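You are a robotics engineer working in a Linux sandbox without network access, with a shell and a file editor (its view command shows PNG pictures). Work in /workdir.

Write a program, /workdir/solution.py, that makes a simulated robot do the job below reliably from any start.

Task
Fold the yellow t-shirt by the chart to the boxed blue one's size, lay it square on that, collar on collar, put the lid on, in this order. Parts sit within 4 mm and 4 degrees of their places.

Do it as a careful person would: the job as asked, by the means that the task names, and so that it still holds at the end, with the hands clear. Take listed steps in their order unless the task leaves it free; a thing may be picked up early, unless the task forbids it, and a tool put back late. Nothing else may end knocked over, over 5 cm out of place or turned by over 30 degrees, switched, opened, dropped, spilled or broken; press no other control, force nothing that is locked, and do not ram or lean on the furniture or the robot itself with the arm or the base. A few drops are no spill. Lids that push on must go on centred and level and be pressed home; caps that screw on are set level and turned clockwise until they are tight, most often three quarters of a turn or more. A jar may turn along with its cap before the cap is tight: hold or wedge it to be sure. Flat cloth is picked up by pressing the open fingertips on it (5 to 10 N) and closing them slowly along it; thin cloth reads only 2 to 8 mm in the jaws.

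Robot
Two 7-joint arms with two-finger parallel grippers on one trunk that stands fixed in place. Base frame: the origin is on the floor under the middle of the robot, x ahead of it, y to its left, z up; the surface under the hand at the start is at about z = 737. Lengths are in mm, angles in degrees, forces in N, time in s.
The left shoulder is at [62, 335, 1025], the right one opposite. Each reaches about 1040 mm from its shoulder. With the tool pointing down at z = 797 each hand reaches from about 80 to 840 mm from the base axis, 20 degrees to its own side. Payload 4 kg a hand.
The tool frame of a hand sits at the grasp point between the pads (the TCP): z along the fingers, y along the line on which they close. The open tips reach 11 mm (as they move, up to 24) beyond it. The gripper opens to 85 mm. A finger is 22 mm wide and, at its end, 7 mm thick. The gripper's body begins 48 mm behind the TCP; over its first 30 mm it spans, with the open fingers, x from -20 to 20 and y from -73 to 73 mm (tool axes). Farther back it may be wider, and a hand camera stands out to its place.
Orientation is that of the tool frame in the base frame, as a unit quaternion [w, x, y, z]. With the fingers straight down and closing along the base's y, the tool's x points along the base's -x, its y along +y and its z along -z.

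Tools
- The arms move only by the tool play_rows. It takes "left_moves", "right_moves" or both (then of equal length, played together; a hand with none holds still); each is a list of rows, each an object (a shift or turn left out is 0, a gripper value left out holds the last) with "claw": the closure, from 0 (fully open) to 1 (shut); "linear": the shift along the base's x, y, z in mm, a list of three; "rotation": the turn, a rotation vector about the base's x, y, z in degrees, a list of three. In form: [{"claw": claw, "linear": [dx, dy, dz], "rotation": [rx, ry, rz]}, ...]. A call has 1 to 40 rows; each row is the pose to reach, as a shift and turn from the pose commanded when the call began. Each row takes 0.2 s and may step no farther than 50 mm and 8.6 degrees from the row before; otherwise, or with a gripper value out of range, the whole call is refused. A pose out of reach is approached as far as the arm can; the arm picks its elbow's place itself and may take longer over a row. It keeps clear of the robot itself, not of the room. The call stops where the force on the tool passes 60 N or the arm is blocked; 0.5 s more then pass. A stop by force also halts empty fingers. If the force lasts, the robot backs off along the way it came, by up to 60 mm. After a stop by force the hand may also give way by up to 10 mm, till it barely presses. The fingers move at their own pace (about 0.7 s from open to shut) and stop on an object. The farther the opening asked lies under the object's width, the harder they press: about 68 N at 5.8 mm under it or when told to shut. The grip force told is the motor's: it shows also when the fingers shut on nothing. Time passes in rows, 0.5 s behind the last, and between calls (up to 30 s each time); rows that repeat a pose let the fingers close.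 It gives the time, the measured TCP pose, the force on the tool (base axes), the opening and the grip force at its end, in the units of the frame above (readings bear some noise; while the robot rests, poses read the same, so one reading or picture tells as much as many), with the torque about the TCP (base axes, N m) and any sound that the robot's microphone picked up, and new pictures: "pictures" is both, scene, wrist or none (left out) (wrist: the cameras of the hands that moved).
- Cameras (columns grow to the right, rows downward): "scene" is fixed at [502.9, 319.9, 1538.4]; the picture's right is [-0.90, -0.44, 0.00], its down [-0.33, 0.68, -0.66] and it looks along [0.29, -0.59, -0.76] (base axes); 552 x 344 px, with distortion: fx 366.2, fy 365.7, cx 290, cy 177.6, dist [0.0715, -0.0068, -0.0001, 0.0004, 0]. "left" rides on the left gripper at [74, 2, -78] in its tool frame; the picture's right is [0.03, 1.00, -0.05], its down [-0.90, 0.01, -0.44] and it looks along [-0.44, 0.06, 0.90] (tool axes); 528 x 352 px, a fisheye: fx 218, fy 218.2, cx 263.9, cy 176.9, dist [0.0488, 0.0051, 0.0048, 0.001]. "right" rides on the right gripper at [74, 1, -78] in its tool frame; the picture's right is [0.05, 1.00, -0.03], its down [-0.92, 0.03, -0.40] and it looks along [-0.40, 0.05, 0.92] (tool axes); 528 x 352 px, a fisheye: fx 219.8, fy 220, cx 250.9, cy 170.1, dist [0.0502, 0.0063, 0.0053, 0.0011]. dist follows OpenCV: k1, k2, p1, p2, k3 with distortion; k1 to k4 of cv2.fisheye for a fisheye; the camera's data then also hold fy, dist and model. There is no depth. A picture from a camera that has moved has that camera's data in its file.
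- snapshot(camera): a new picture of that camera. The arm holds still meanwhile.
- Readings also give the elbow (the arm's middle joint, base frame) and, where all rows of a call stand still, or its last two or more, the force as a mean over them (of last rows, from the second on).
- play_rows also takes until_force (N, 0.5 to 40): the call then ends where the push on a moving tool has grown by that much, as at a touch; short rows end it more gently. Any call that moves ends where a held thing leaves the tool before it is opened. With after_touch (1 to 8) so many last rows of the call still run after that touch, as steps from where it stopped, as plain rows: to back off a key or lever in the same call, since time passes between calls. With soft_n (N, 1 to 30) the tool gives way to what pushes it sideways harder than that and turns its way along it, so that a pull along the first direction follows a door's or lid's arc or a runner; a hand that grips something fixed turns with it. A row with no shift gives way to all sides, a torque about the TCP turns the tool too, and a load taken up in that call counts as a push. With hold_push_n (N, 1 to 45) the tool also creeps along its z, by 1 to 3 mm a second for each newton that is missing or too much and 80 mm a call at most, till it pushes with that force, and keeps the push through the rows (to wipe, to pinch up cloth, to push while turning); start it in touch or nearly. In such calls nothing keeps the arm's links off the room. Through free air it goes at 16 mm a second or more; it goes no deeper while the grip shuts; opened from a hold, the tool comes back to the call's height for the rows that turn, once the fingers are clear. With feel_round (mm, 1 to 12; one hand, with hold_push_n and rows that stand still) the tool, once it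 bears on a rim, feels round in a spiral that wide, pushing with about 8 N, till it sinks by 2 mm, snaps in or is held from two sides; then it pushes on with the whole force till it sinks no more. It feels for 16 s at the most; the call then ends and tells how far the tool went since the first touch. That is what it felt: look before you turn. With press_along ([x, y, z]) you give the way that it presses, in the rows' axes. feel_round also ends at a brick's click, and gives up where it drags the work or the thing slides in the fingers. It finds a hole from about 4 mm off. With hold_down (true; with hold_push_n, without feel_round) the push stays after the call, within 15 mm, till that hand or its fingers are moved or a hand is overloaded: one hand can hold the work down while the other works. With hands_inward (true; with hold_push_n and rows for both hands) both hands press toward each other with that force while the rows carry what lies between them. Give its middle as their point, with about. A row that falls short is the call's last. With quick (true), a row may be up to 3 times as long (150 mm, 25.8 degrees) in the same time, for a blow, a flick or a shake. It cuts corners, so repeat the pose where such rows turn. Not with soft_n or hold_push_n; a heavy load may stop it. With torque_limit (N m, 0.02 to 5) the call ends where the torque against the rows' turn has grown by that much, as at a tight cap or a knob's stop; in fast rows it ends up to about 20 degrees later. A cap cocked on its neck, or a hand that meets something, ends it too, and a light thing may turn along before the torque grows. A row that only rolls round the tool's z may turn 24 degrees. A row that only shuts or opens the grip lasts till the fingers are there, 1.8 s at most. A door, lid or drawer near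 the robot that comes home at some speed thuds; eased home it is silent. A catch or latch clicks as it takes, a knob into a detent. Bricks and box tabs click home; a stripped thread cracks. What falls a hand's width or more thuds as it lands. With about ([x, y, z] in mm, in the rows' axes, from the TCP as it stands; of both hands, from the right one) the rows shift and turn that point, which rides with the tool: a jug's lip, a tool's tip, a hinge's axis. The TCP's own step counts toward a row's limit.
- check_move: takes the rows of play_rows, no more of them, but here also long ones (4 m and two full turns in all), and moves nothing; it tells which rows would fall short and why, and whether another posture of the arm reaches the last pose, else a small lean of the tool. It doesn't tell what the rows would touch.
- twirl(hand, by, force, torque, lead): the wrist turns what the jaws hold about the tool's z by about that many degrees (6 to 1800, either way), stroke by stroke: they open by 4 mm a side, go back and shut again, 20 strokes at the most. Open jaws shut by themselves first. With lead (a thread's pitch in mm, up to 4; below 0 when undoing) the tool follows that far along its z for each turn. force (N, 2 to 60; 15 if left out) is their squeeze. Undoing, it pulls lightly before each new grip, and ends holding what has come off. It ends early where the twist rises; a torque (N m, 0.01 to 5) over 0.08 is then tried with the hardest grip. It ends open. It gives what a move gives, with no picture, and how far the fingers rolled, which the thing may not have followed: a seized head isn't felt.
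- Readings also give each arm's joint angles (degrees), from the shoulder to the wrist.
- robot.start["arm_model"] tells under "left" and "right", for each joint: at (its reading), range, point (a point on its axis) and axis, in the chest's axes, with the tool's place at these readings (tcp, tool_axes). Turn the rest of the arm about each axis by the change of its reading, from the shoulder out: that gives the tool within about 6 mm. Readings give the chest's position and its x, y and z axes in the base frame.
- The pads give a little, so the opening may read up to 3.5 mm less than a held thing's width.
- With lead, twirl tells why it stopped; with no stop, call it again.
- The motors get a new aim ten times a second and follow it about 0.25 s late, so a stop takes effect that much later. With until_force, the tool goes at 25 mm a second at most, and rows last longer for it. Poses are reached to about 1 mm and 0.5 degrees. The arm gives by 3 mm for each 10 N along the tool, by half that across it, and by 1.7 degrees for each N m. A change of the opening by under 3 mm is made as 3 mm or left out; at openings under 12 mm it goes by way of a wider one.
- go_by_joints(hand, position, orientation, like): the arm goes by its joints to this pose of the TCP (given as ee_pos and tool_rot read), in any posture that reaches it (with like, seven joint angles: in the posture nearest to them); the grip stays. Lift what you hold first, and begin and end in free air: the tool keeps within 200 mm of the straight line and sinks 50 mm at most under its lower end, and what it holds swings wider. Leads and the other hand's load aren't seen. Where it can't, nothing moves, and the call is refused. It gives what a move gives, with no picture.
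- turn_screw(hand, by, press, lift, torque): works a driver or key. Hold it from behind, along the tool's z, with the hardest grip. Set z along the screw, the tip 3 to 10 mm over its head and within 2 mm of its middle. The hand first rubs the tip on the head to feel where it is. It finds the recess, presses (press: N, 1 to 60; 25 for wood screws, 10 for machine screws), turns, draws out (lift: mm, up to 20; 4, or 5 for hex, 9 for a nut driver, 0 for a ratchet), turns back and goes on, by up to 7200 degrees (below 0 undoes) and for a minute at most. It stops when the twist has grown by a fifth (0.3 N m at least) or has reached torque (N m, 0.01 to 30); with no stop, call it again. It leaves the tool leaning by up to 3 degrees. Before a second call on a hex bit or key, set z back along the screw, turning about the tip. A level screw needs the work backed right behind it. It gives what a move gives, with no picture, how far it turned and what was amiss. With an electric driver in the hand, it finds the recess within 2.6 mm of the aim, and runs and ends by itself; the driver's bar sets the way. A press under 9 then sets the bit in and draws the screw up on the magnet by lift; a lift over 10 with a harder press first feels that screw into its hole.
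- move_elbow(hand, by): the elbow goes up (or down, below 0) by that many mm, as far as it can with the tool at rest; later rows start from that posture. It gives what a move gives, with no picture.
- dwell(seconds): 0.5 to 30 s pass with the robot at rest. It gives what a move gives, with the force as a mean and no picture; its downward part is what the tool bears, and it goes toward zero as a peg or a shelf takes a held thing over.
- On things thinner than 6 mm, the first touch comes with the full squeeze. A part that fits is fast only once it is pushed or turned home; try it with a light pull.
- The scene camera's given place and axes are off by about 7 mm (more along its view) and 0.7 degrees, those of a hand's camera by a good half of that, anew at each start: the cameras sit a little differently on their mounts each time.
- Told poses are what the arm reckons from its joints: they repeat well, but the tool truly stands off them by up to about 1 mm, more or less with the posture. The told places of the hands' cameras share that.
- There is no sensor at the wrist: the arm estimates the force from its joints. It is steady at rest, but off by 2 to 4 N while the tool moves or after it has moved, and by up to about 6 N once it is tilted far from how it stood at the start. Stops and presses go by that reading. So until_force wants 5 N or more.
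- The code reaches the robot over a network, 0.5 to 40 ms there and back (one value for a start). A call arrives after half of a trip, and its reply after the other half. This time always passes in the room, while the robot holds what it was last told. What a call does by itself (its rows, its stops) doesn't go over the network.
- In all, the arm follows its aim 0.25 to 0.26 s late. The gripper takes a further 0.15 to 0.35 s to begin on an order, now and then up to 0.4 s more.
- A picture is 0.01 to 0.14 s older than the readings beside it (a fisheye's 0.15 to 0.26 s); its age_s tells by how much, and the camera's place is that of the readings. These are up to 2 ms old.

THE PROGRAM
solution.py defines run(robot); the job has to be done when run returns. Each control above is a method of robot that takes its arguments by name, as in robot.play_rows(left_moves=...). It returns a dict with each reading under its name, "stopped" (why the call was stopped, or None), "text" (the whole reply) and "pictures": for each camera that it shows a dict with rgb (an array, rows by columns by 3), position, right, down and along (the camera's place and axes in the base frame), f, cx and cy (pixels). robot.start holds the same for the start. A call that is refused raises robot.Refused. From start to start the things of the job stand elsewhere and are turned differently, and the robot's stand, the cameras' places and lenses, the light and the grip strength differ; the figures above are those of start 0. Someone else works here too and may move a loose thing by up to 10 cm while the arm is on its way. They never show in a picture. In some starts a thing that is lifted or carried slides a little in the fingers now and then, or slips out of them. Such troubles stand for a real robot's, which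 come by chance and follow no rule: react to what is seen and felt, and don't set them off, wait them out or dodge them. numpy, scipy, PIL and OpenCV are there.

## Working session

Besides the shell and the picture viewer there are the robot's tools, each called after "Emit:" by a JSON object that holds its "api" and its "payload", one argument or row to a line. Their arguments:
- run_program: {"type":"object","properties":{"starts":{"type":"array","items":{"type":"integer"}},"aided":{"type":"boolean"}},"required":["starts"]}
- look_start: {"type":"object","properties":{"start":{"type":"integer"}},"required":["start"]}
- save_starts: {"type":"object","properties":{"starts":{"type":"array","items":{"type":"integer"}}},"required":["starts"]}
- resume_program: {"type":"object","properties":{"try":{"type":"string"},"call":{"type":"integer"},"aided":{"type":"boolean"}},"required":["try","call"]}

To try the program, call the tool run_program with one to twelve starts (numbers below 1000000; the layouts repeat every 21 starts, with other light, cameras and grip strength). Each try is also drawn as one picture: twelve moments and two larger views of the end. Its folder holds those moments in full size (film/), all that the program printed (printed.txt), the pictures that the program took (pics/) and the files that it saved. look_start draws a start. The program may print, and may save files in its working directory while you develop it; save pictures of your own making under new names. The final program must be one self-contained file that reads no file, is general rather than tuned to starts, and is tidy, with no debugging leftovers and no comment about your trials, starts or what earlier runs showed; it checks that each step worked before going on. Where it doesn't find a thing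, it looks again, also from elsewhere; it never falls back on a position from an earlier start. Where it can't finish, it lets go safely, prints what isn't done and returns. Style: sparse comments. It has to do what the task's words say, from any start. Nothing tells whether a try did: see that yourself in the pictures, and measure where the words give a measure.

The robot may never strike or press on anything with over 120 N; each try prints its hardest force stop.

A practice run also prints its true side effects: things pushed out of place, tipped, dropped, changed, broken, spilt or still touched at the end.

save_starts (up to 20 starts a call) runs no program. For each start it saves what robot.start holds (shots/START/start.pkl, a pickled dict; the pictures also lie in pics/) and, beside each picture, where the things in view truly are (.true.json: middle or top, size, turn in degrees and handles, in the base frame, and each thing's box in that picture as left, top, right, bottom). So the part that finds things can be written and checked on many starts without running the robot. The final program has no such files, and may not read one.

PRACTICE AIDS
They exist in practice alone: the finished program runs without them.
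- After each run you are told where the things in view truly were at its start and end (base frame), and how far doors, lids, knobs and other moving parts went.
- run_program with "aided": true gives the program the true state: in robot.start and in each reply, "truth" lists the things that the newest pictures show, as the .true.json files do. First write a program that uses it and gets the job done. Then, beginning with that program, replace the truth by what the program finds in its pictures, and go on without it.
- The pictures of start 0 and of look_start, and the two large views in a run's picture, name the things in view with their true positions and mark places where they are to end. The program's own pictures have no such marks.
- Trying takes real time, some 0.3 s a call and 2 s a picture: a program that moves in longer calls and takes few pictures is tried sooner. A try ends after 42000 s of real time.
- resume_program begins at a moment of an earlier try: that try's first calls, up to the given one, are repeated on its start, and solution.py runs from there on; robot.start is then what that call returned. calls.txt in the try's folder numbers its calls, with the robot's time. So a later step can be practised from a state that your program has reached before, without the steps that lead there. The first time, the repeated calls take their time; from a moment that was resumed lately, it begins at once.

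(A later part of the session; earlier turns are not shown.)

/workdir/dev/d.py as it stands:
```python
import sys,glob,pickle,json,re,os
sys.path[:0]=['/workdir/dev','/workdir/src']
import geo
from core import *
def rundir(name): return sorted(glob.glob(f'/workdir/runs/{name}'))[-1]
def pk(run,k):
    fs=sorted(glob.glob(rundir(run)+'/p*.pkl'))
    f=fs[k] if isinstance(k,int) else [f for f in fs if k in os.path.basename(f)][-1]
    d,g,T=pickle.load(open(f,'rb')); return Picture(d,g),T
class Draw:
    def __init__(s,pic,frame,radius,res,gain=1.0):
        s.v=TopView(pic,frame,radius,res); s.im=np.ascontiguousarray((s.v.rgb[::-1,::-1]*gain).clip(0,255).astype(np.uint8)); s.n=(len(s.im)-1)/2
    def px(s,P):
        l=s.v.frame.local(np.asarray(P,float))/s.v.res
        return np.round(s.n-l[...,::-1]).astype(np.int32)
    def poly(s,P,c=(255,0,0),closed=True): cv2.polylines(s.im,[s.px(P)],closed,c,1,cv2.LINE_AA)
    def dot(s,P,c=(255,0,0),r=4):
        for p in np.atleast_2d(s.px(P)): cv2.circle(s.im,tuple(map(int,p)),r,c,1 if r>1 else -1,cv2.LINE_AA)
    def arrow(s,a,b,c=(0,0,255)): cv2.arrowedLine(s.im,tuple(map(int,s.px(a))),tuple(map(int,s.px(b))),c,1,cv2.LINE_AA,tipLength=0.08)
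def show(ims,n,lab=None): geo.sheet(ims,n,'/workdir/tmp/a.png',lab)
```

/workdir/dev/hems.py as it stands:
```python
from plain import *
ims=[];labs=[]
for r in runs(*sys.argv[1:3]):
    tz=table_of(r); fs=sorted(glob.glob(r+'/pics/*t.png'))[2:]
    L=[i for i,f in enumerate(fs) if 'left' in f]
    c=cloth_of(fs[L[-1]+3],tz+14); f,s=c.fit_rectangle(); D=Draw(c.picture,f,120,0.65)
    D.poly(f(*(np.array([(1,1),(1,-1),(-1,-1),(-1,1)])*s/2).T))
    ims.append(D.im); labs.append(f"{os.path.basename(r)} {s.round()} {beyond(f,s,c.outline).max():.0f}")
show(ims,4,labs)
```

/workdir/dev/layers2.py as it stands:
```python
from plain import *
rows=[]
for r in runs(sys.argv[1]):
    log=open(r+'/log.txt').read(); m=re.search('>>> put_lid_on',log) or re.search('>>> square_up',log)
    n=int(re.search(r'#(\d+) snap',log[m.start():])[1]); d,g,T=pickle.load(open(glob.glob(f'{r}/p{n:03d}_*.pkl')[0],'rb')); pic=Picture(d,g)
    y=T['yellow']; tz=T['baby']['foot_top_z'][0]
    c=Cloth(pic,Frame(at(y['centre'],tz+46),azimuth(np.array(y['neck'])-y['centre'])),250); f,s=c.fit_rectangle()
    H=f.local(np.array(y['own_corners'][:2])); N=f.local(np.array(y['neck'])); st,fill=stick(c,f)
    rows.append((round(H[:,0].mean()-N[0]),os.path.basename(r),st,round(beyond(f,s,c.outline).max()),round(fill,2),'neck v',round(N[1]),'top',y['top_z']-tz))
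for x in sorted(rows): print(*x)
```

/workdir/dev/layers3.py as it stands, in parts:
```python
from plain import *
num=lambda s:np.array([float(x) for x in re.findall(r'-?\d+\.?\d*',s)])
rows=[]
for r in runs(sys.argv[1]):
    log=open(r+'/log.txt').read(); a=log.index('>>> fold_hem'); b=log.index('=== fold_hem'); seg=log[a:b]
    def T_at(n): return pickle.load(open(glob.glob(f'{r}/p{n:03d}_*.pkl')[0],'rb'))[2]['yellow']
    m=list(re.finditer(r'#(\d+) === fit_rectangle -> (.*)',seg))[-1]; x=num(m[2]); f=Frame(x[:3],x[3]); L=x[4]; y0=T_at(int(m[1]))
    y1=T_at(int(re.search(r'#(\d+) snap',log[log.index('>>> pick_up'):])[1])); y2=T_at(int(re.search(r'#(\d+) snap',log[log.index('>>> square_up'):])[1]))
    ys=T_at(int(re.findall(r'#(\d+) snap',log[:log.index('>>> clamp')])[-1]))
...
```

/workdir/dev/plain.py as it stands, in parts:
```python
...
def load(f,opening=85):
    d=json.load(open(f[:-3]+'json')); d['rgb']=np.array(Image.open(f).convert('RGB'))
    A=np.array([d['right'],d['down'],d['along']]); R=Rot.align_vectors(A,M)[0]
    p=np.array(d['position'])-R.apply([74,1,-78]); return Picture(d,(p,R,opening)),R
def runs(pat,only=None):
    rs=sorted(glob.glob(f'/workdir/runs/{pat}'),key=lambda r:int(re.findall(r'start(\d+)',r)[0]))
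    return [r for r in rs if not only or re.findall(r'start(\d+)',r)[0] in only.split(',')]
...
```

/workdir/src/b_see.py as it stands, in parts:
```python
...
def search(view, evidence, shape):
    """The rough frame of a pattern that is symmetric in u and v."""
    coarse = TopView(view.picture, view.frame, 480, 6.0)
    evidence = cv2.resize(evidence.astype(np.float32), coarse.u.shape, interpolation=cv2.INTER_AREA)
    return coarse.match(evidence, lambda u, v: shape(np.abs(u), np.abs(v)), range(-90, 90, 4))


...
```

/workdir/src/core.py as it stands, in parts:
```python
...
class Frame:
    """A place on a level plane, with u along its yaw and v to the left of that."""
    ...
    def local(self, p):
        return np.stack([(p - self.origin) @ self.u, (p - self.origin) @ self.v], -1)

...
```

Emit:
{"api": "run_program", "payload": {
  "starts": [3,7,15,16,19,23,41,60,61,65,69,71],
  "aided": true
}}

```text
start 3: the program ran to its end; ended at 221 s after 132 calls; force stops 0; side effects: none; picture: runs/036_start3/film.png
truly, at the start (base frame, mm): yellow baby t-shirt middle [650.0, -269.0, 737.0], its own corners (two of the hem, then the upper outer ends) [[424.0, -287.0, 737.0], [566.0, -59.0, 740.0], [835.0, -138.0, 738.0], [614.0, -493.0, 738.0]], the middle of its top edge [786.0, -354.0, 737.0], 100% lying open; white bow lid middle [342.0, -791.0, 785.0], turned -108.0 degrees; folded blue baby t-shirt middle [416.0, -563.0, 751.0]; baby gift box middle [418.0, -563.0, 755.0], turned -113.0 degrees
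truly, at the end (base frame, mm): yellow baby t-shirt middle [403.0, -556.0, 775.0], its own corners (two of the hem, then the upper outer ends) [[502.0, -542.0, 769.0], [447.0, -643.0, 773.0], [432.0, -521.0, 779.0], [398.0, -598.0, 770.0]], the middle of its top edge [481.0, -609.0, 770.0], 29% lying open; white bow lid middle [418.0, -563.0, 789.0], turned -113.0 degrees; folded blue baby t-shirt middle [415.0, -563.0, 751.0]; baby gift box middle [417.0, -563.0, 755.0], turned -113.0 degrees

start 7: the program ran to its end; ended at 248 s after 149 calls; force stops 0; side effects: none; picture: runs/036_start7/film.png
truly, at the start (base frame, mm): yellow baby t-shirt middle [641.0, -327.0, 747.0], its own corners (two of the hem, then the upper outer ends) [[558.0, -255.0, 753.0], [571.0, -113.0, 748.0], [832.0, -215.0, 746.0], [577.0, -544.0, 746.0]], the middle of its top edge [765.0, -426.0, 745.0], 96% lying open; white bow lid middle [264.0, -776.0, 797.0], turned -130.0 degrees; folded blue baby t-shirt middle [395.0, -582.0, 760.0]; baby gift box middle [397.0, -583.0, 764.0], turned -127.0 degrees
truly, at the end (base frame, mm): yellow baby t-shirt middle [387.0, -574.0, 781.0], its own corners (two of the hem, then the upper outer ends) [[478.0, -600.0, 781.0], [419.0, -670.0, 802.0], [417.0, -556.0, 781.0], [372.0, -615.0, 776.0]], the middle of its top edge [453.0, -632.0, 790.0], 28% lying open; white bow lid middle [397.0, -582.0, 801.0], turned -127.0 degrees; folded blue baby t-shirt middle [395.0, -582.0, 759.0]; baby gift box middle [397.0, -583.0, 764.0], turned -127.0 degrees

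start 15: the program ran to its end; ended at 262 s after 157 calls; force stops 0; side effects: none; picture: runs/036_start15/film.png
truly, at the start (base frame, mm): yellow baby t-shirt middle [705.0, 144.0, 735.0], its own corners (two of the hem, then the upper outer ends) [[534.0, -3.0, 733.0], [518.0, 266.0, 736.0], [787.0, 347.0, 734.0], [822.0, -30.0, 734.0]], the middle of its top edge [854.0, 142.0, 736.0], 98% lying open; white bow lid middle [735.0, -464.0, 784.0], turned -76.0 degrees
truly, at the end (base frame, mm): yellow baby t-shirt middle [683.0, -227.0, 768.0], its own corners (two of the hem, then the upper outer ends) [[769.0, -171.0, 767.0], [770.0, -230.0, 767.0], [690.0, -186.0, 766.0], [689.0, -247.0, 759.0]], the middle of its top edge [765.0, -203.0, 780.0], 26% lying open; white bow lid middle [693.0, -223.0, 788.0], turned -76.0 degrees; baby gift box middle [694.0, -223.0, 752.0], turned -77.0 degrees

start 16: the program ran to its end; ended at 235 s after 143 calls; force stops 0; side effects: none; picture: runs/036_start16/film.png
truly, at the start (base frame, mm): yellow baby t-shirt middle [703.0, 24.0, 740.0], its own corners (two of the hem, then the upper outer ends) [[508.0, -88.0, 739.0], [547.0, 157.0, 740.0], [810.0, 222.0, 739.0], [767.0, -192.0, 741.0]], the middle of its top edge [863.0, 7.0, 739.0], 100% lying open; white bow lid middle [574.0, -620.0, 788.0], turned -103.0 degrees; folded blue baby t-shirt middle [616.0, -315.0, 754.0]; baby gift box middle [618.0, -315.0, 758.0], turned -105.0 degrees
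truly, at the end (base frame, mm): yellow baby t-shirt middle [600.0, -321.0, 775.0], its own corners (two of the hem, then the upper outer ends) [[692.0, -317.0, 781.0], [654.0, -389.0, 775.0], [620.0, -284.0, 772.0], [597.0, -372.0, 770.0]], the middle of its top edge [691.0, -346.0, 771.0], 27% lying open; white bow lid middle [614.0, -328.0, 792.0], turned -108.0 degrees; folded blue baby t-shirt middle [611.0, -328.0, 753.0]; baby gift box middle [614.0, -327.0, 758.0], turned -107.0 degrees

start 19: the program ran to its end; ended at 230 s after 139 calls; force stops 0; side effects: none; picture: runs/036_start19/film.png
truly, at the start (base frame, mm): yellow baby t-shirt middle [638.0, -296.0, 738.0], its own corners (two of the hem, then the upper outer ends) [[412.0, -305.0, 738.0], [564.0, -83.0, 741.0], [829.0, -173.0, 739.0], [593.0, -519.0, 739.0]], the middle of its top edge [771.0, -387.0, 738.0], 100% lying open; white bow lid middle [210.0, -791.0, 787.0], turned -117.0 degrees
truly, at the end (base frame, mm): yellow baby t-shirt middle [385.0, -589.0, 772.0], its own corners (two of the hem, then the upper outer ends) [[487.0, -596.0, 768.0], [439.0, -666.0, 769.0], [409.0, -559.0, 769.0], [377.0, -623.0, 767.0]], the middle of its top edge [461.0, -633.0, 769.0], 26% lying open; white bow lid middle [396.0, -595.0, 791.0], turned -118.0 degrees; baby gift box middle [395.0, -594.0, 756.0], turned -118.0 degrees

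start 23: the program ran to its end; ended at 246 s after 142 calls; force stops 0; side effects: none; picture: runs/036_start23/film.png
truly, at the start (base frame, mm): yellow baby t-shirt middle [742.0, 72.0, 738.0], its own corners (two of the hem, then the upper outer ends) [[558.0, -49.0, 736.0], [572.0, 220.0, 738.0], [856.0, 256.0, 737.0], [829.0, -127.0, 736.0]], the middle of its top edge [877.0, 37.0, 736.0], 96% lying open; white bow lid middle [703.0, -567.0, 787.0], turned -81.0 degrees
truly, at the end (base frame, mm): yellow baby t-shirt middle [746.0, -289.0, 774.0], its own corners (two of the hem, then the upper outer ends) [[824.0, -212.0, 776.0], [840.0, -293.0, 767.0], [749.0, -259.0, 777.0], [760.0, -312.0, 773.0]], the middle of its top edge [828.0, -264.0, 782.0], 28% lying open; white bow lid middle [754.0, -284.0, 791.0], turned -72.0 degrees; folded blue baby t-shirt middle [752.0, -285.0, 751.0]; baby gift box middle [754.0, -283.0, 755.0], turned -72.0 degrees

start 41: the program ran to its end; ended at 239 s after 142 calls; force stops 0; side effects: none; picture: runs/036_start41/film.png
truly, at the start (base frame, mm): yellow baby t-shirt middle [643.0, -275.0, 751.0], its own corners (two of the hem, then the upper outer ends) [[425.0, -286.0, 749.0], [572.0, -61.0, 752.0], [671.0, -210.0, 761.0], [612.0, -495.0, 750.0]], the middle of its top edge [784.0, -356.0, 749.0], 92% lying open; white bow lid middle [277.0, -769.0, 799.0], turned -159.0 degrees; folded blue baby t-shirt middle [456.0, -555.0, 764.0]; baby gift box middle [458.0, -555.0, 768.0], turned -121.0 degrees
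truly, at the end (base frame, mm): yellow baby t-shirt middle [448.0, -549.0, 787.0], its own corners (two of the hem, then the upper outer ends) [[538.0, -562.0, 784.0], [497.0, -636.0, 783.0], [482.0, -508.0, 790.0], [436.0, -594.0, 786.0]], the middle of its top edge [526.0, -600.0, 780.0], 27% lying open; white bow lid middle [459.0, -555.0, 803.0], turned -120.0 degrees; folded blue baby t-shirt middle [456.0, -555.0, 764.0]; baby gift box middle [458.0, -555.0, 768.0], turned -121.0 degrees

start 60: the program ran to its end; ended at 245 s after 150 calls; force stops 0; side effects: none; picture: runs/036_start60/film.png
truly, at the start (base frame, mm): yellow baby t-shirt middle [727.0, -61.0, 749.0], its own corners (two of the hem, then the upper outer ends) [[676.0, -111.0, 770.0], [571.0, 93.0, 761.0], [851.0, 122.0, 748.0], [755.0, -284.0, 746.0]], the middle of its top edge [874.0, -98.0, 747.0], 92% lying open; white bow lid middle [570.0, -663.0, 796.0], turned -95.0 degrees; folded blue baby t-shirt middle [567.0, -365.0, 762.0]; baby gift box middle [569.0, -365.0, 765.0], turned -106.0 degrees
truly, at the end (base frame, mm): yellow baby t-shirt middle [555.0, -360.0, 783.0], its own corners (two of the hem, then the upper outer ends) [[640.0, -323.0, 778.0], [582.0, -432.0, 774.0], [587.0, -328.0, 780.0], [562.0, -399.0, 771.0]], the middle of its top edge [648.0, -395.0, 773.0], 31% lying open; white bow lid middle [569.0, -364.0, 800.0], turned -106.0 degrees; folded blue baby t-shirt middle [569.0, -365.0, 761.0]; baby gift box middle [571.0, -364.0, 765.0], turned -106.0 degrees

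start 61: the program ran to its end; ended at 255 s after 155 calls; force stops 0; side effects: none; picture: runs/036_start61/film.png
truly, at the start (base frame, mm): yellow baby t-shirt middle [638.0, -296.0, 738.0], its own corners (two of the hem, then the upper outer ends) [[412.0, -305.0, 738.0], [564.0, -83.0, 741.0], [829.0, -173.0, 739.0], [593.0, -519.0, 739.0]], the middle of its top edge [771.0, -387.0, 738.0], 100% lying open; white bow lid middle [210.0, -791.0, 787.0], turned -117.0 degrees
truly, at the end (base frame, mm): yellow baby t-shirt middle [387.0, -585.0, 771.0], its own corners (two of the hem, then the upper outer ends) [[484.0, -595.0, 771.0], [444.0, -675.0, 771.0], [412.0, -549.0, 770.0], [373.0, -629.0, 766.0]], the middle of its top edge [461.0, -632.0, 766.0], 26% lying open; white bow lid middle [398.0, -593.0, 791.0], turned -118.0 degrees; folded blue baby t-shirt middle [395.0, -592.0, 752.0]; baby gift box middle [398.0, -593.0, 756.0], turned -118.0 degrees

start 65: the program ran to its end; ended at 258 s after 160 calls; force stops 0; side effects: none; picture: runs/036_start65/film.png
truly, at the start (base frame, mm): yellow baby t-shirt middle [742.0, 72.0, 738.0], its own corners (two of the hem, then the upper outer ends) [[558.0, -49.0, 736.0], [572.0, 220.0, 738.0], [856.0, 256.0, 737.0], [829.0, -127.0, 736.0]], the middle of its top edge [877.0, 37.0, 736.0], 96% lying open; white bow lid middle [703.0, -567.0, 787.0], turned -81.0 degrees
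truly, at the end (base frame, mm): yellow baby t-shirt middle [742.0, -286.0, 771.0], its own corners (two of the hem, then the upper outer ends) [[817.0, -213.0, 775.0], [854.0, -319.0, 760.0], [748.0, -264.0, 771.0], [753.0, -305.0, 762.0]], the middle of its top edge [822.0, -261.0, 784.0], 28% lying open; white bow lid middle [751.0, -282.0, 791.0], turned -72.0 degrees; folded blue baby t-shirt middle [746.0, -285.0, 750.0]; baby gift box middle [749.0, -283.0, 755.0], turned -72.0 degrees

start 69: the program ran to its end; ended at 245 s after 147 calls; force stops 0; side effects: none; picture: runs/036_start69/film.png
truly, at the start (base frame, mm): yellow baby t-shirt middle [718.0, 85.0, 746.0], its own corners (two of the hem, then the upper outer ends) [[524.0, -30.0, 744.0], [618.0, 137.0, 765.0], [807.0, 291.0, 743.0], [790.0, -125.0, 745.0]], the middle of its top edge [872.0, 80.0, 744.0], 95% lying open; white bow lid middle [670.0, -517.0, 793.0], turned -76.0 degrees
truly, at the end (base frame, mm): yellow baby t-shirt middle [669.0, -261.0, 780.0], its own corners (two of the hem, then the upper outer ends) [[763.0, -236.0, 779.0], [770.0, -312.0, 780.0], [674.0, -233.0, 776.0], [671.0, -306.0, 774.0]], the middle of its top edge [749.0, -273.0, 790.0], 27% lying open; white bow lid middle [684.0, -261.0, 797.0], turned -93.0 degrees; folded blue baby t-shirt middle [681.0, -263.0, 758.0]; baby gift box middle [684.0, -262.0, 762.0], turned -93.0 degrees

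start 71: the program ran to its end; ended at 240 s after 143 calls; force stops 0; side effects: none; picture: runs/036_start71/film.png
truly, at the start (base frame, mm): yellow baby t-shirt middle [706.0, 47.0, 733.0], its own corners (two of the hem, then the upper outer ends) [[510.0, -66.0, 733.0], [540.0, 201.0, 735.0], [817.0, 245.0, 734.0], [769.0, -171.0, 734.0]], the middle of its top edge [865.0, 29.0, 732.0], 100% lying open; white bow lid middle [624.0, -597.0, 783.0], turned -52.0 degrees; folded blue baby t-shirt middle [663.0, -306.0, 747.0]; baby gift box middle [665.0, -305.0, 751.0], turned -98.0 degrees
truly, at the end (base frame, mm): yellow baby t-shirt middle [661.0, -301.0, 768.0], its own corners (two of the hem, then the upper outer ends) [[754.0, -275.0, 769.0], [735.0, -343.0, 765.0], [678.0, -266.0, 766.0], [662.0, -350.0, 760.0]], the middle of its top edge [749.0, -310.0, 763.0], 26% lying open; white bow lid middle [674.0, -299.0, 787.0], turned -97.0 degrees; baby gift box middle [676.0, -300.0, 751.0], turned -97.0 degrees
```

```bash
cd /workdir/dev && for d in $(ls -dv ../runs/036_*); do echo $(basename $d) $(grep -ih "^stray" $d/log.txt); done; python3 layers3.py '036_*'; python3 layers2.py '036_*'; python3 hems.py '036_*'; cp ../tmp/a.png ../tmp/b.png; python3 judge.py '036_*'
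```

```text
036_start3 stray 158 2.85 STRAY 4.14 -18.51
036_start7 stray 164 1.36 STRAY 6.97 -7.84
036_start15 stray 158 2.67 STRAY -0.71 -11.97
036_start16 stray 151 1.04 STRAY -0.25 -10.60
036_start19 stray 162 2.11 STRAY 4.71 -9.49
036_start23 stray 159 1.39 STRAY 2.01 -5.84
036_start41 stray 154 1.93 STRAY 5.59 10.72
036_start60 stray 158 2.58 STRAY 4.12 -8.13
036_start61 stray 155 1.96 STRAY 0.47 -3.32
036_start65 stray 158 2.20 STRAY 1.61 -1.38
036_start69 stray 163 2.16 STRAY 8.52 8.03
036_start71 stray 154 1.69 STRAY 1.28 1.68
box slid table pull necku neckv hemu hemv oL oR L over yaw hem0 start
[[-40.8 -32.  -30.6 189.6  11.6 -13.9   6.9  -0.9   2.3   3.9 341.1  52.4 -17.4  26.6  60. ]
 [-17.    2.3   1.7 184.1  11.2 -11.2  39.9   3.4   2.8   3.9 338.8  47.8  -6.7   3.6  16. ]
 [-14.6   1.1   1.9 195.    4.5 -13.3  30.4  -2.2   3.5   3.5 346.9  48.5 -31.1   7.3   3. ]
 [ -8.1   6.6   7.2 184.2   7.3   8.9  44.4   1.7   4.4   4.  335.8  47.2 -32.7   3.2  41. ]
 [ -3.7   4.7   5.2 186.1   6.    2.6  38.9   2.1   4.    3.6 336.5  49.8  -7.8   3.7  71. ]
 [ -1.   11.4  11.8 183.1   4.7 -11.4  42.6  -2.2   3.2   3.2 342.3  46.4 -41.6   7.6   7. ]
 [  0.7   8.5   8.7 190.4   3.4 -15.7  37.3  -3.7   3.2   4.1 341.7  49.9 -34.5   7.4  19. ]
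 [  0.9  11.7  12.7 197.1   5.1 -12.6  43.1  -5.8   3.5   4.  339.   50.9   3.4   7.4  15. ]
 [  4.2   4.1   4.  195.5   5.8  -0.   34.1   0.8   4.1   4.1 346.   50.  -34.7   5.6  61. ]
 [  7.2  12.5  13.1 187.6   6.6  -7.5  43.9  -4.7   4.    3.2 339.9  49.8  -4.9   7.7  23. ]
 [ 11.5   5.1   6.2 194.7   7.1   1.6  37.    1.9   3.6   4.1 339.7  52.4  -4.4   7.5  65. ]
 [ 19.   18.1  18.1 176.4   2.5  10.4  42.   -1.3   3.5   3.2 342.6  47.8  -3.5   6.9  69. ]]
[ -3.5   4.5   5.  188.6   6.3  -5.2  36.7  -0.9   3.5   3.7 340.9  49.4 -18.    7.9  37.5]
[14.9 12.  11.7  6.   2.7  8.9  9.8  2.8  0.6  0.4  3.2  1.8 15.1  5.9 25.1]
[1.0, 0.88, 0.88, -0.13, -0.73, 0.5, 0.75, -0.17, 0.59, -0.24, 0.04, -0.15, 0.2, -0.63, 0.16]
-40 036_start60 [11  2  4  4] 9 0.89 neck v -5 top 63.0
-15 036_start16 [11  2  3  3] 11 0.89 neck v 1 top 59.0
-13 036_start3 [12  5  5  3] 11 0.88 neck v -13 top 68.0
-8 036_start41 [11  3  3  5] 9 0.88 neck v 0 top 61.0
-5 036_start71 [11  3  6  2] 10 0.88 neck v 4 top 62.0
-2 036_start7 [12  1  2  2] 9 0.9 neck v -3 top 63.0
1 036_start19 [10  3  4  4] 7 0.88 neck v -3 top 64.0
4 036_start61 [10  3 11  6] 9 0.85 neck v -3 top 60.0
6 036_start15 [11  4  2  5] 10 0.88 neck v 0 top 63.0
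7 036_start23 [9 4 3 4] 7 0.89 neck v 1 top 68.0
11 036_start65 [12  6  3  3] 10 0.86 neck v -2 top 63.0
18 036_start69 [16  2  3  5] 13 0.85 neck v -4 top 62.0
036_start3 off [-2.3  0.3] bb [2. 0.] -2.3 size [14.2  7.8] ext [29.9 12.6] past blue 17.0 own 10.9 [12  5  5  3] 
036_start7 off [-1.6 -1.2] bb [3. 0.] -0.3 size [9.8 5.2] ext [21.8  7.6] past blue 13.9 own 10.8 [11  1  2  2] 
036_start15 off [-0.2  0.8] bb [ 2. -0.] 1.6 size [0.6 2. ] ext [10.8  7. ] past blue 7.4 own 8.7 [11  4  2  5] 
036_start16 off [-1.   3.6] bb [3. 2.] 1.0 size [15.6 -7.5] ext [27.6 -2.4] past blue 16.8 own 9.2 [11  3  3  3] 
036_start19 off [0.1 1. ] bb [3. 1.] -0.1 size [ 2.6 -4.7] ext [12.3  0.5] past blue 9.2 own 7.6 [10  2  3  5] 
036_start23 off [ 2.7 -2.4] bb [ 5. -3.] -0.4 size [2.3 8.3] ext [12.2 12.5] past blue 11.1 own 7.0 [9 4 3 4] 
036_start41 off [-1.8 -0.7] bb [ 2. -2.] -0.7 size [14.4 -6. ] ext [25.7  0.8] past blue 14.9 own 8.9 [11  3  3  6] 
036_start60 off [-2.6 -0.6] bb [2. 0.] 0.4 size [18.3  4.1] ext [26.9 10.7] past blue 15.4 own 9.3 [11  2  4  4] 
036_start61 off [-0.9  0.6] bb [3. 3.] -1.1 size [  3.7 -10.8] ext [15.6  3.6] past blue 10.8 own 9.1 [10  3 10  6] 
036_start65 off [ 3.2 -0.4] bb [ 6. -1.] 1.1 size [ 2. 11.] ext [14.3 16.2] past blue 13.1 own 9.6 [11  5  3  4] 
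036_start69 off [-2.4 -1.6] bb [ 4. -2.] -0.8 size [4.4 1.4] ext [18.5  6.6] past blue 13.3 own 14.1 [16  2  2  5] 
036_start71 off [-3.5 -2.1] bb [-0. -1.] -0.5 size [ 7.4 -2.1] ext [17.1  3.2] past blue 8.5 own 8.7 [11  3  6  2] 
```

View /workdir/tmp/b.png

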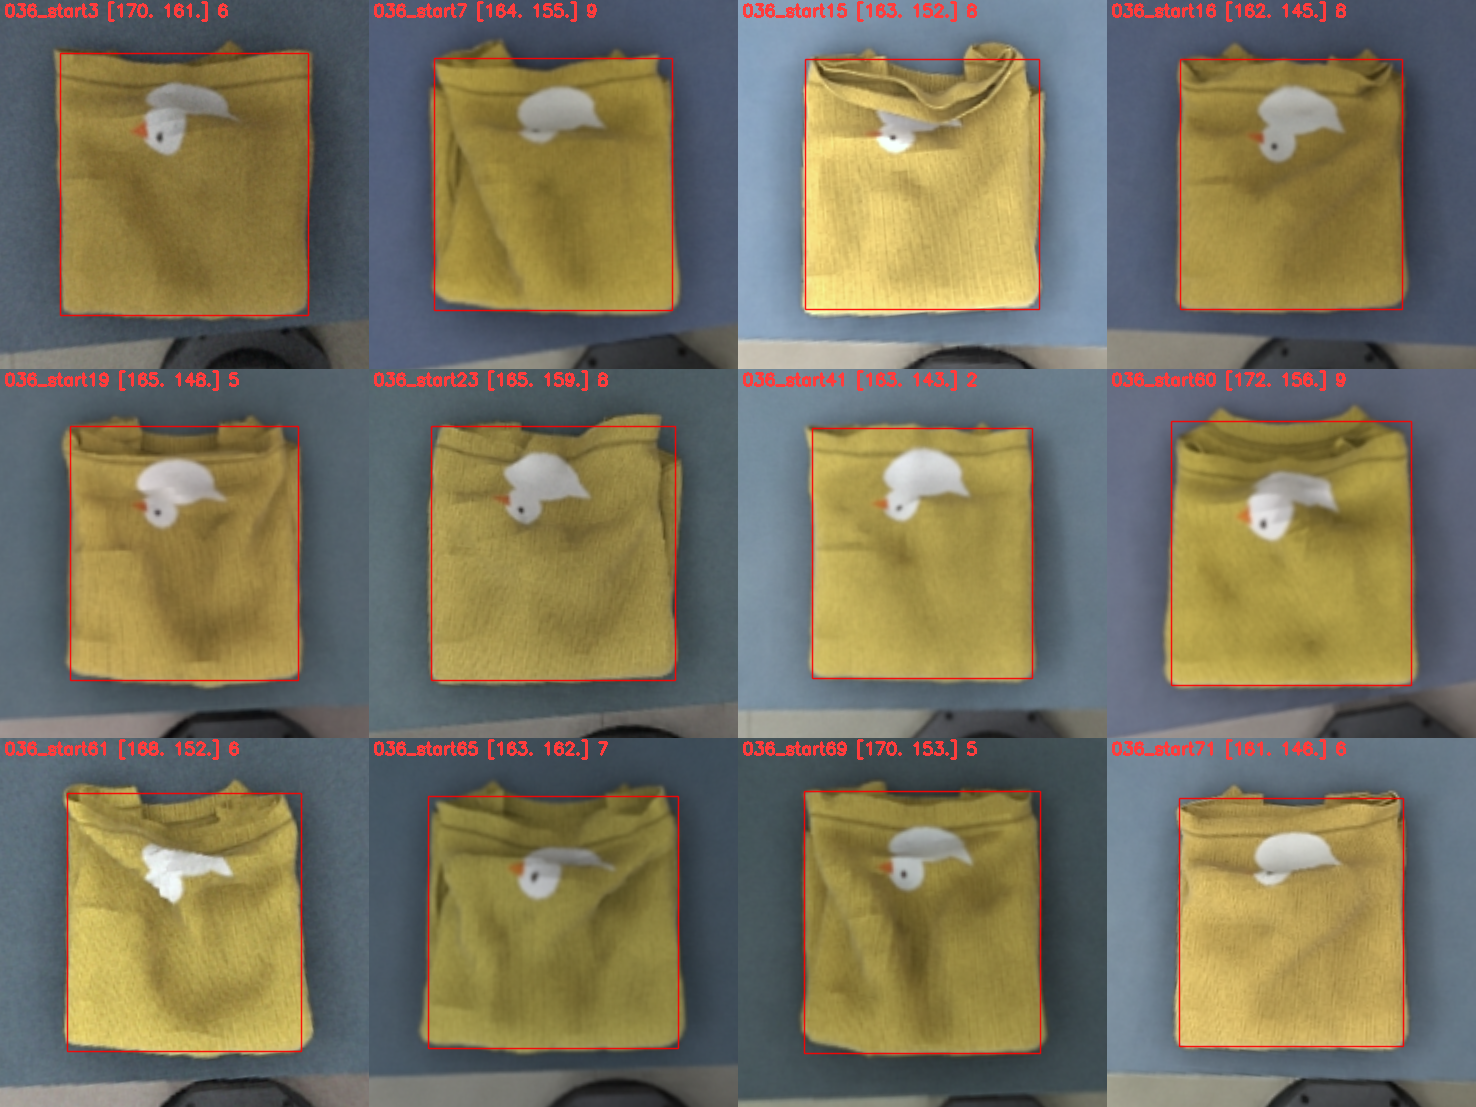

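View /workdir/tmp/a.png

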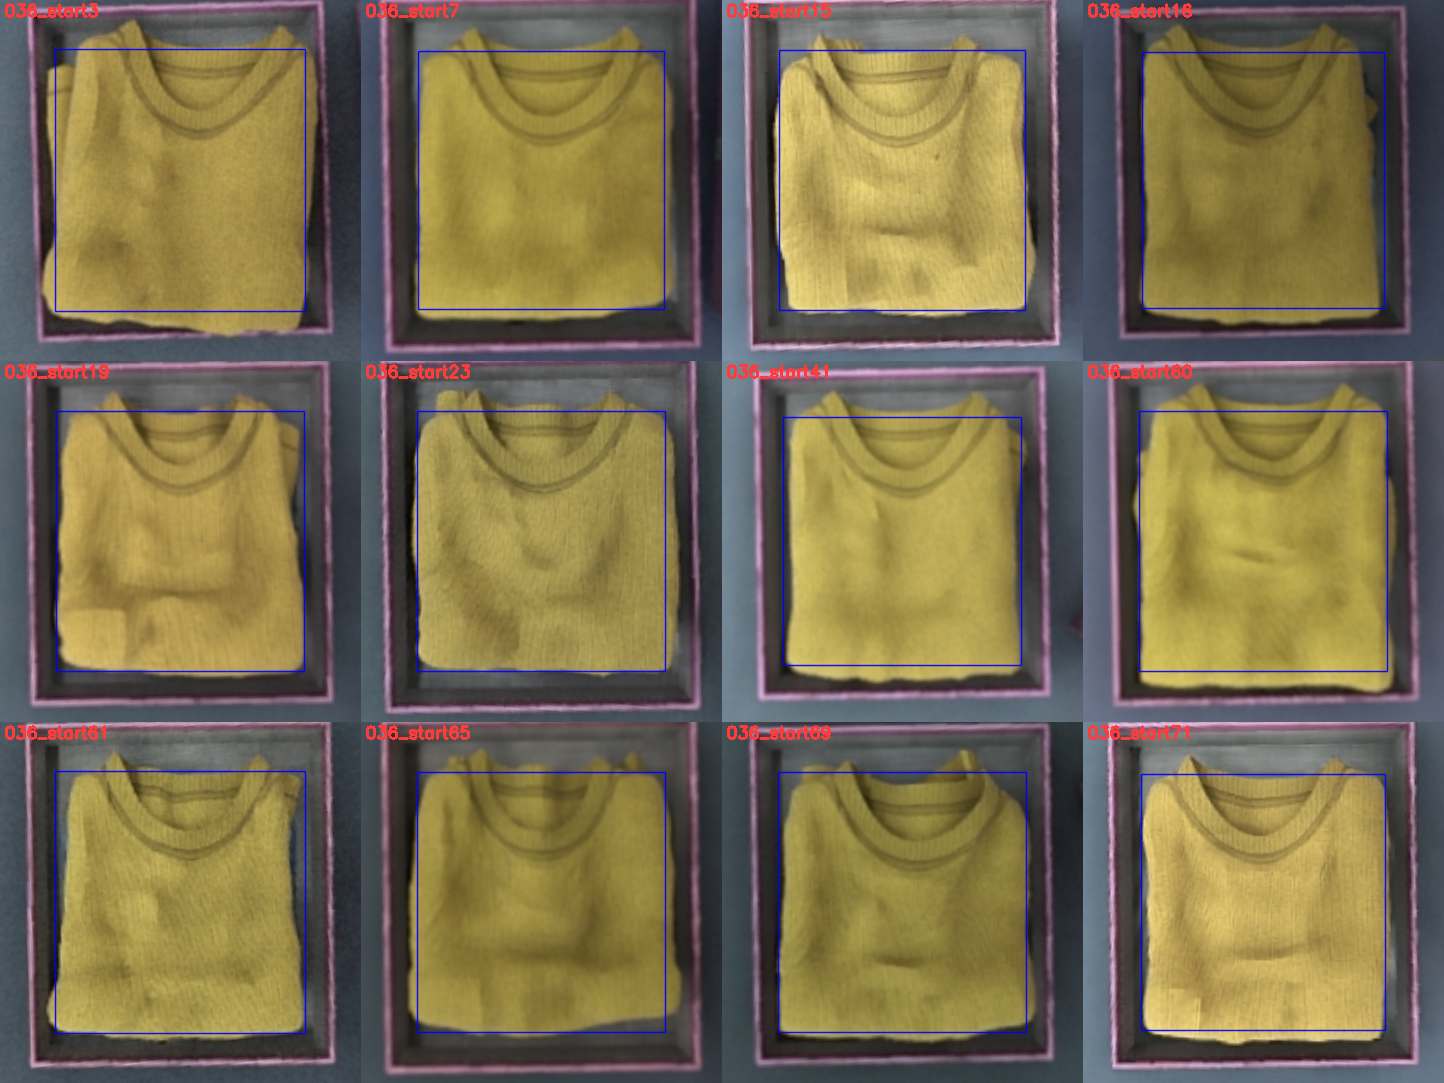

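```bash
cd /workdir/dev && cat > layers4.py <<'EOF'
from plain import *
num=lambda s:np.array([float(x) for x in re.findall(r'-?\d+\.?\d*',s)])
rows=[]
for r in runs(sys.argv[1]):
    log=open(r+'/log.txt').read()
    def T_at(n): return pickle.load(open(glob.glob(f'{r}/p{n:03d}_*.pkl')[0],'rb'))[2]['yellow']
    out=[int(r.split('start')[1])]+[float(a)-float(b) for a,b in re.findall(r'reach (\S+) (\S+)',log)[-2:]]
    for tag in ('>>> fold_hem','>>> pick_up','>>> square_up'):
        m=re.search(r'#(\d+) === fit_rectangle -> (.*)',log[log.index(tag):]); x=num(m[2]); f=Frame(x[:3],x[3]); y=T_at(int(m[1]))
        out+=[f.local(np.array(y['neck']))[1],f.local(np.array(y['centre']))[1]]
    rows.append(out)
rows=np.array(rows); print('start reach1 reach2 | strip neck, centre | table | box'); 
if len(rows)<15: print(rows)
print(rows.mean(0),rows.std(0),np.corrcoef(rows.T)[-2].round(2).tolist(),sep='\n')
EOF
python3 layers4.py '036_*'; python3 layers4.py '02[567]_*'
```

```text
start reach1 reach2 | strip neck, centre | table | box
[[  3.    2.7  -0.2   3.3  -1.4  13.7   0.6 -13.   -1. ]
 [  7.    5.6   1.8  -1.8  -1.5   1.7  -0.9  -1.8   3. ]
 [ 15.    3.7   1.   -8.   -0.6  -8.2   0.3   4.7  -1. ]
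 [ 16.   -1.3  -3.8  -4.5  -1.2  -6.9  -1.4  -1.1  -2.8]
 [ 19.   -0.8  -0.2   0.6   0.    1.4   1.8  -4.4  -1.9]
 [ 23.    6.6   3.2  -6.    1.8  -6.4   3.    0.1   0.9]
 [ 41.   -1.8  -3.2   2.7   0.8   2.2   0.6  -0.2   1. ]
 [ 60.    3.9   0.3   1.5  -0.1   3.    0.4  -6.1  -0.5]
 [ 61.   -1.    0.    4.6   0.1  10.4   0.3  -2.9   1.5]
 [ 65.    9.    5.2  -3.9   0.2  -2.9  -0.1  -3.4   0.2]
 [ 69.    4.7   2.5  -3.3  -1.9   0.8  -1.1  -6.1   0.6]
 [ 71.    2.6  -1.7  -4.4   1.1  -4.8   1.6   4.6   0.8]]
[37.5  2.8  0.4 -1.6 -0.2  0.3  0.4 -2.5  0.1]
[25.1  3.3  2.5  3.9  1.1  6.5  1.2  4.6  1.5]
[0.12, -0.04, -0.15, -0.62, 0.47, -0.77, 0.18, 1.0, 0.17]
start reach1 reach2 | strip neck, centre | table | box
[23.2  1.8 -0.7 -1.5 -0.5 -3.8 -0.7 -0.2 -0. ]
[18.7  5.   2.5  4.9  1.   8.9  1.8  6.7  1.8]
[-0.02, 0.41, 0.12, -0.67, 0.24, -0.8, -0.2, 1.0, 0.13]
```

```bash
cd /workdir/dev && cat > boxmove.py <<'EOF'
from plain import *
for r in runs(*sys.argv[1:3]):
    log=open(r+'/log.txt').read(); last={}; out=[]
    steps=[(int(a),b) for a,b in re.findall(r'#(\d+) >>> (\w+)',log)]
    for f in sorted(glob.glob(r+'/p*.pkl')):
        T=pickle.load(open(f,'rb'))[2]; n=int(os.path.basename(f)[1:4])
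        for k in ('baby',):
            if k in T:
                c=np.array(T[k]['centre'])
                if k in last and np.linalg.norm(c-last[k])>1.5: out.append(f"#{n} {[b for a,b in steps if a<n][-1]} {c-last[k]}")
                last[k]=c
    print(os.path.basename(r),out,re.findall(r'inhand.*|SEAT.*',log))
EOF
python3 boxmove.py '036_*'; sed -n '/>>> grip_lid/,$p' ../runs/036_start71/log.txt | grep -v "^  *left" | cut -c1-150 | sed 's/snap.*//' 
```

```text
036_start3 [] ['inhand [ 0.6 -1. ] 0.10 -0.51', 'SEAT 3.30 77.27']
036_start7 [] ['inhand [ 0.7 -0. ] -0.13 -0.74', 'SEAT 3.60 82.25']
036_start15 [] ['inhand [-0.3 -0.5] -0.33 1.39', 'SEAT 5.51 81.17']
036_start16 ['#111 slide [-5. -5.  0.]', '#118 slide [-1. -7.  0.]', '#142 grip_lid [2. 0. 0.]'] ['inhand [ 0.5 -0.9] -0.46 -1.54', 'SEAT 2.27 77.27']
036_start19 ['#114 slide [-3. -1.  0.]'] ['inhand [ 0.3 -1.8] -0.22 -0.12', 'SEAT 3.61 79.46']
036_start23 [] ['inhand [-0.   0.2] 0.31 -0.69', 'SEAT 3.22 81.07']
036_start41 [] ['inhand [0.6 0.5] 0.08 -2.99', 'SEAT 3.42 78.97']
036_start60 ['#122 slide [2. 0. 0.]'] ['inhand [-0.5 -1.1] -0.34 0.34', 'SEAT 4.76 79.77']
036_start61 [] ['inhand [ 0.3 -1. ] 0.05 0.06', 'SEAT 3.51 78.74']
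036_start65 ['#133 slide [-4.  0.  0.]'] ['inhand [1.1 0.2] -0.00 -2.82', 'SEAT 1.39 81.37']
036_start69 [] ['inhand [ 0.8 -0.2] 0.03 -1.55', 'SEAT 2.76 78.17']
036_start71 ['#111 slide [6. 3. 0.]', '#118 slide [5. 1. 0.]'] ['inhand [ 0.4 -0.5] 0.01 0.76', 'SEAT 4.49 79.87']
#124 >>> grip_lid
#125 [1080s t=211.3] grip_lid:1049 stop=None
       right [ 621.5 -599.3  928.9] F [0.1, -0.2, 1.5] o 70.4 0.0 q [-43  50 -32  59  18  73  54]
#126 [1083s t=216.4] grip_lid:1050 stop=stopped in row 3 (right hand): the force on the tool changed by as much as was asked; the commanded pose now l
       right [ 621.8 -599.5  828.3] F [-0.4, 1.8, 3.6] o 70.4 0.6 q [-43  55 -30  66  20  60  54]
#127 [1084s t=217.8] grip_lid:1053 stop=None
       right [ 622.8 -597.1  835.8] F [-0.2, 0.4, 0.8] o 70.4 0.1 q [-43  55 -30  66  19  60  54]
#129 
#129 === fit_ribbon -> (F([ 625.3 -596.4  810.6], 37.5), 16.31)
#130 [1087s t=220.7] grip_lid:1059 stop=None
       right [ 622.7 -597.3  835.8] F [-1.6, -0.5, 1.9] o 41.6 59.1 q [-43  55 -30  66  19  60  54]
#130 === grip_lid -> True
#131 [1090s t=224.3] move_lid:1068 stop=None
       right [ 672.8 -299.1  929. ] F [-0.4, 0.5, -0.6] o 41.6 58.5 q [ -4  42 -16  69  14  63 -20]
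#134 
#134 === fit_ribbon -> (F([ 674.8 -300.2  903.7], -7.4), 16.42)
inhand [ 0.4 -0.5] 0.01 0.76
#135 [1101s t=231.1] move_lid:1068 stop=stopped in row 5 (right hand): the force on the tool changed by as much as was asked; the commanded pose now l
       right [ 673.2 -299.2  839.5] F [-1.1, -0.2, 1.2] o 41.6 58.1 q [ -4  48 -14  76  16  51 -22]
SEAT 4.49 79.87
#137 [1107s t=233.2] put_lid_on:1110 stop=None
       right [ 672.3 -299.3  839.8] F [-0.8, 1.1, 1.1] o 70.4 0.1 q [ -4  47 -14  76  16  50 -22]
#138 [1108s t=234.2] put_lid_on:1112 stop=None
       right [ 672.2 -300.   899.3] F [2.4, 2.2, 0.1] o 70.4 0.0 q [ -4  43 -14  72  14  58 -20]
#139 [1108s t=235.3] withdraw:639 stop=None
       right [ 622.2 -351.4  920.9] F [2.0, 0.9, -0.7] o 70.4 0.1 q [-11  36 -16  82  12  55 -15]
#140 [1109s t=236.9] travel:645 stop=None
       right [ 610.5 -287.5  974.1] F [0.0, 0.4, 1.9] o 85.2 0.1 q [ -4  32 -16  79  12  63 -21]
#142 
#142 === fit_ribbon -> (F([ 674.  -299.5  805.7], -7.5), 16.87)
#142 === find_lid -> F([ 674.  -299.5  805.7], -7.5)
LID [-0.9  0.7] -0.05
#142 === put_lid_on -> None
#143 [1112s t=240.3] travel:645 stop=None
       right [ 429.6 -370.5  989.7] F [-0.6, 0.0, -0.5] o 85.2 0.1 q [-21  13 -18 103   4  64   2]
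```

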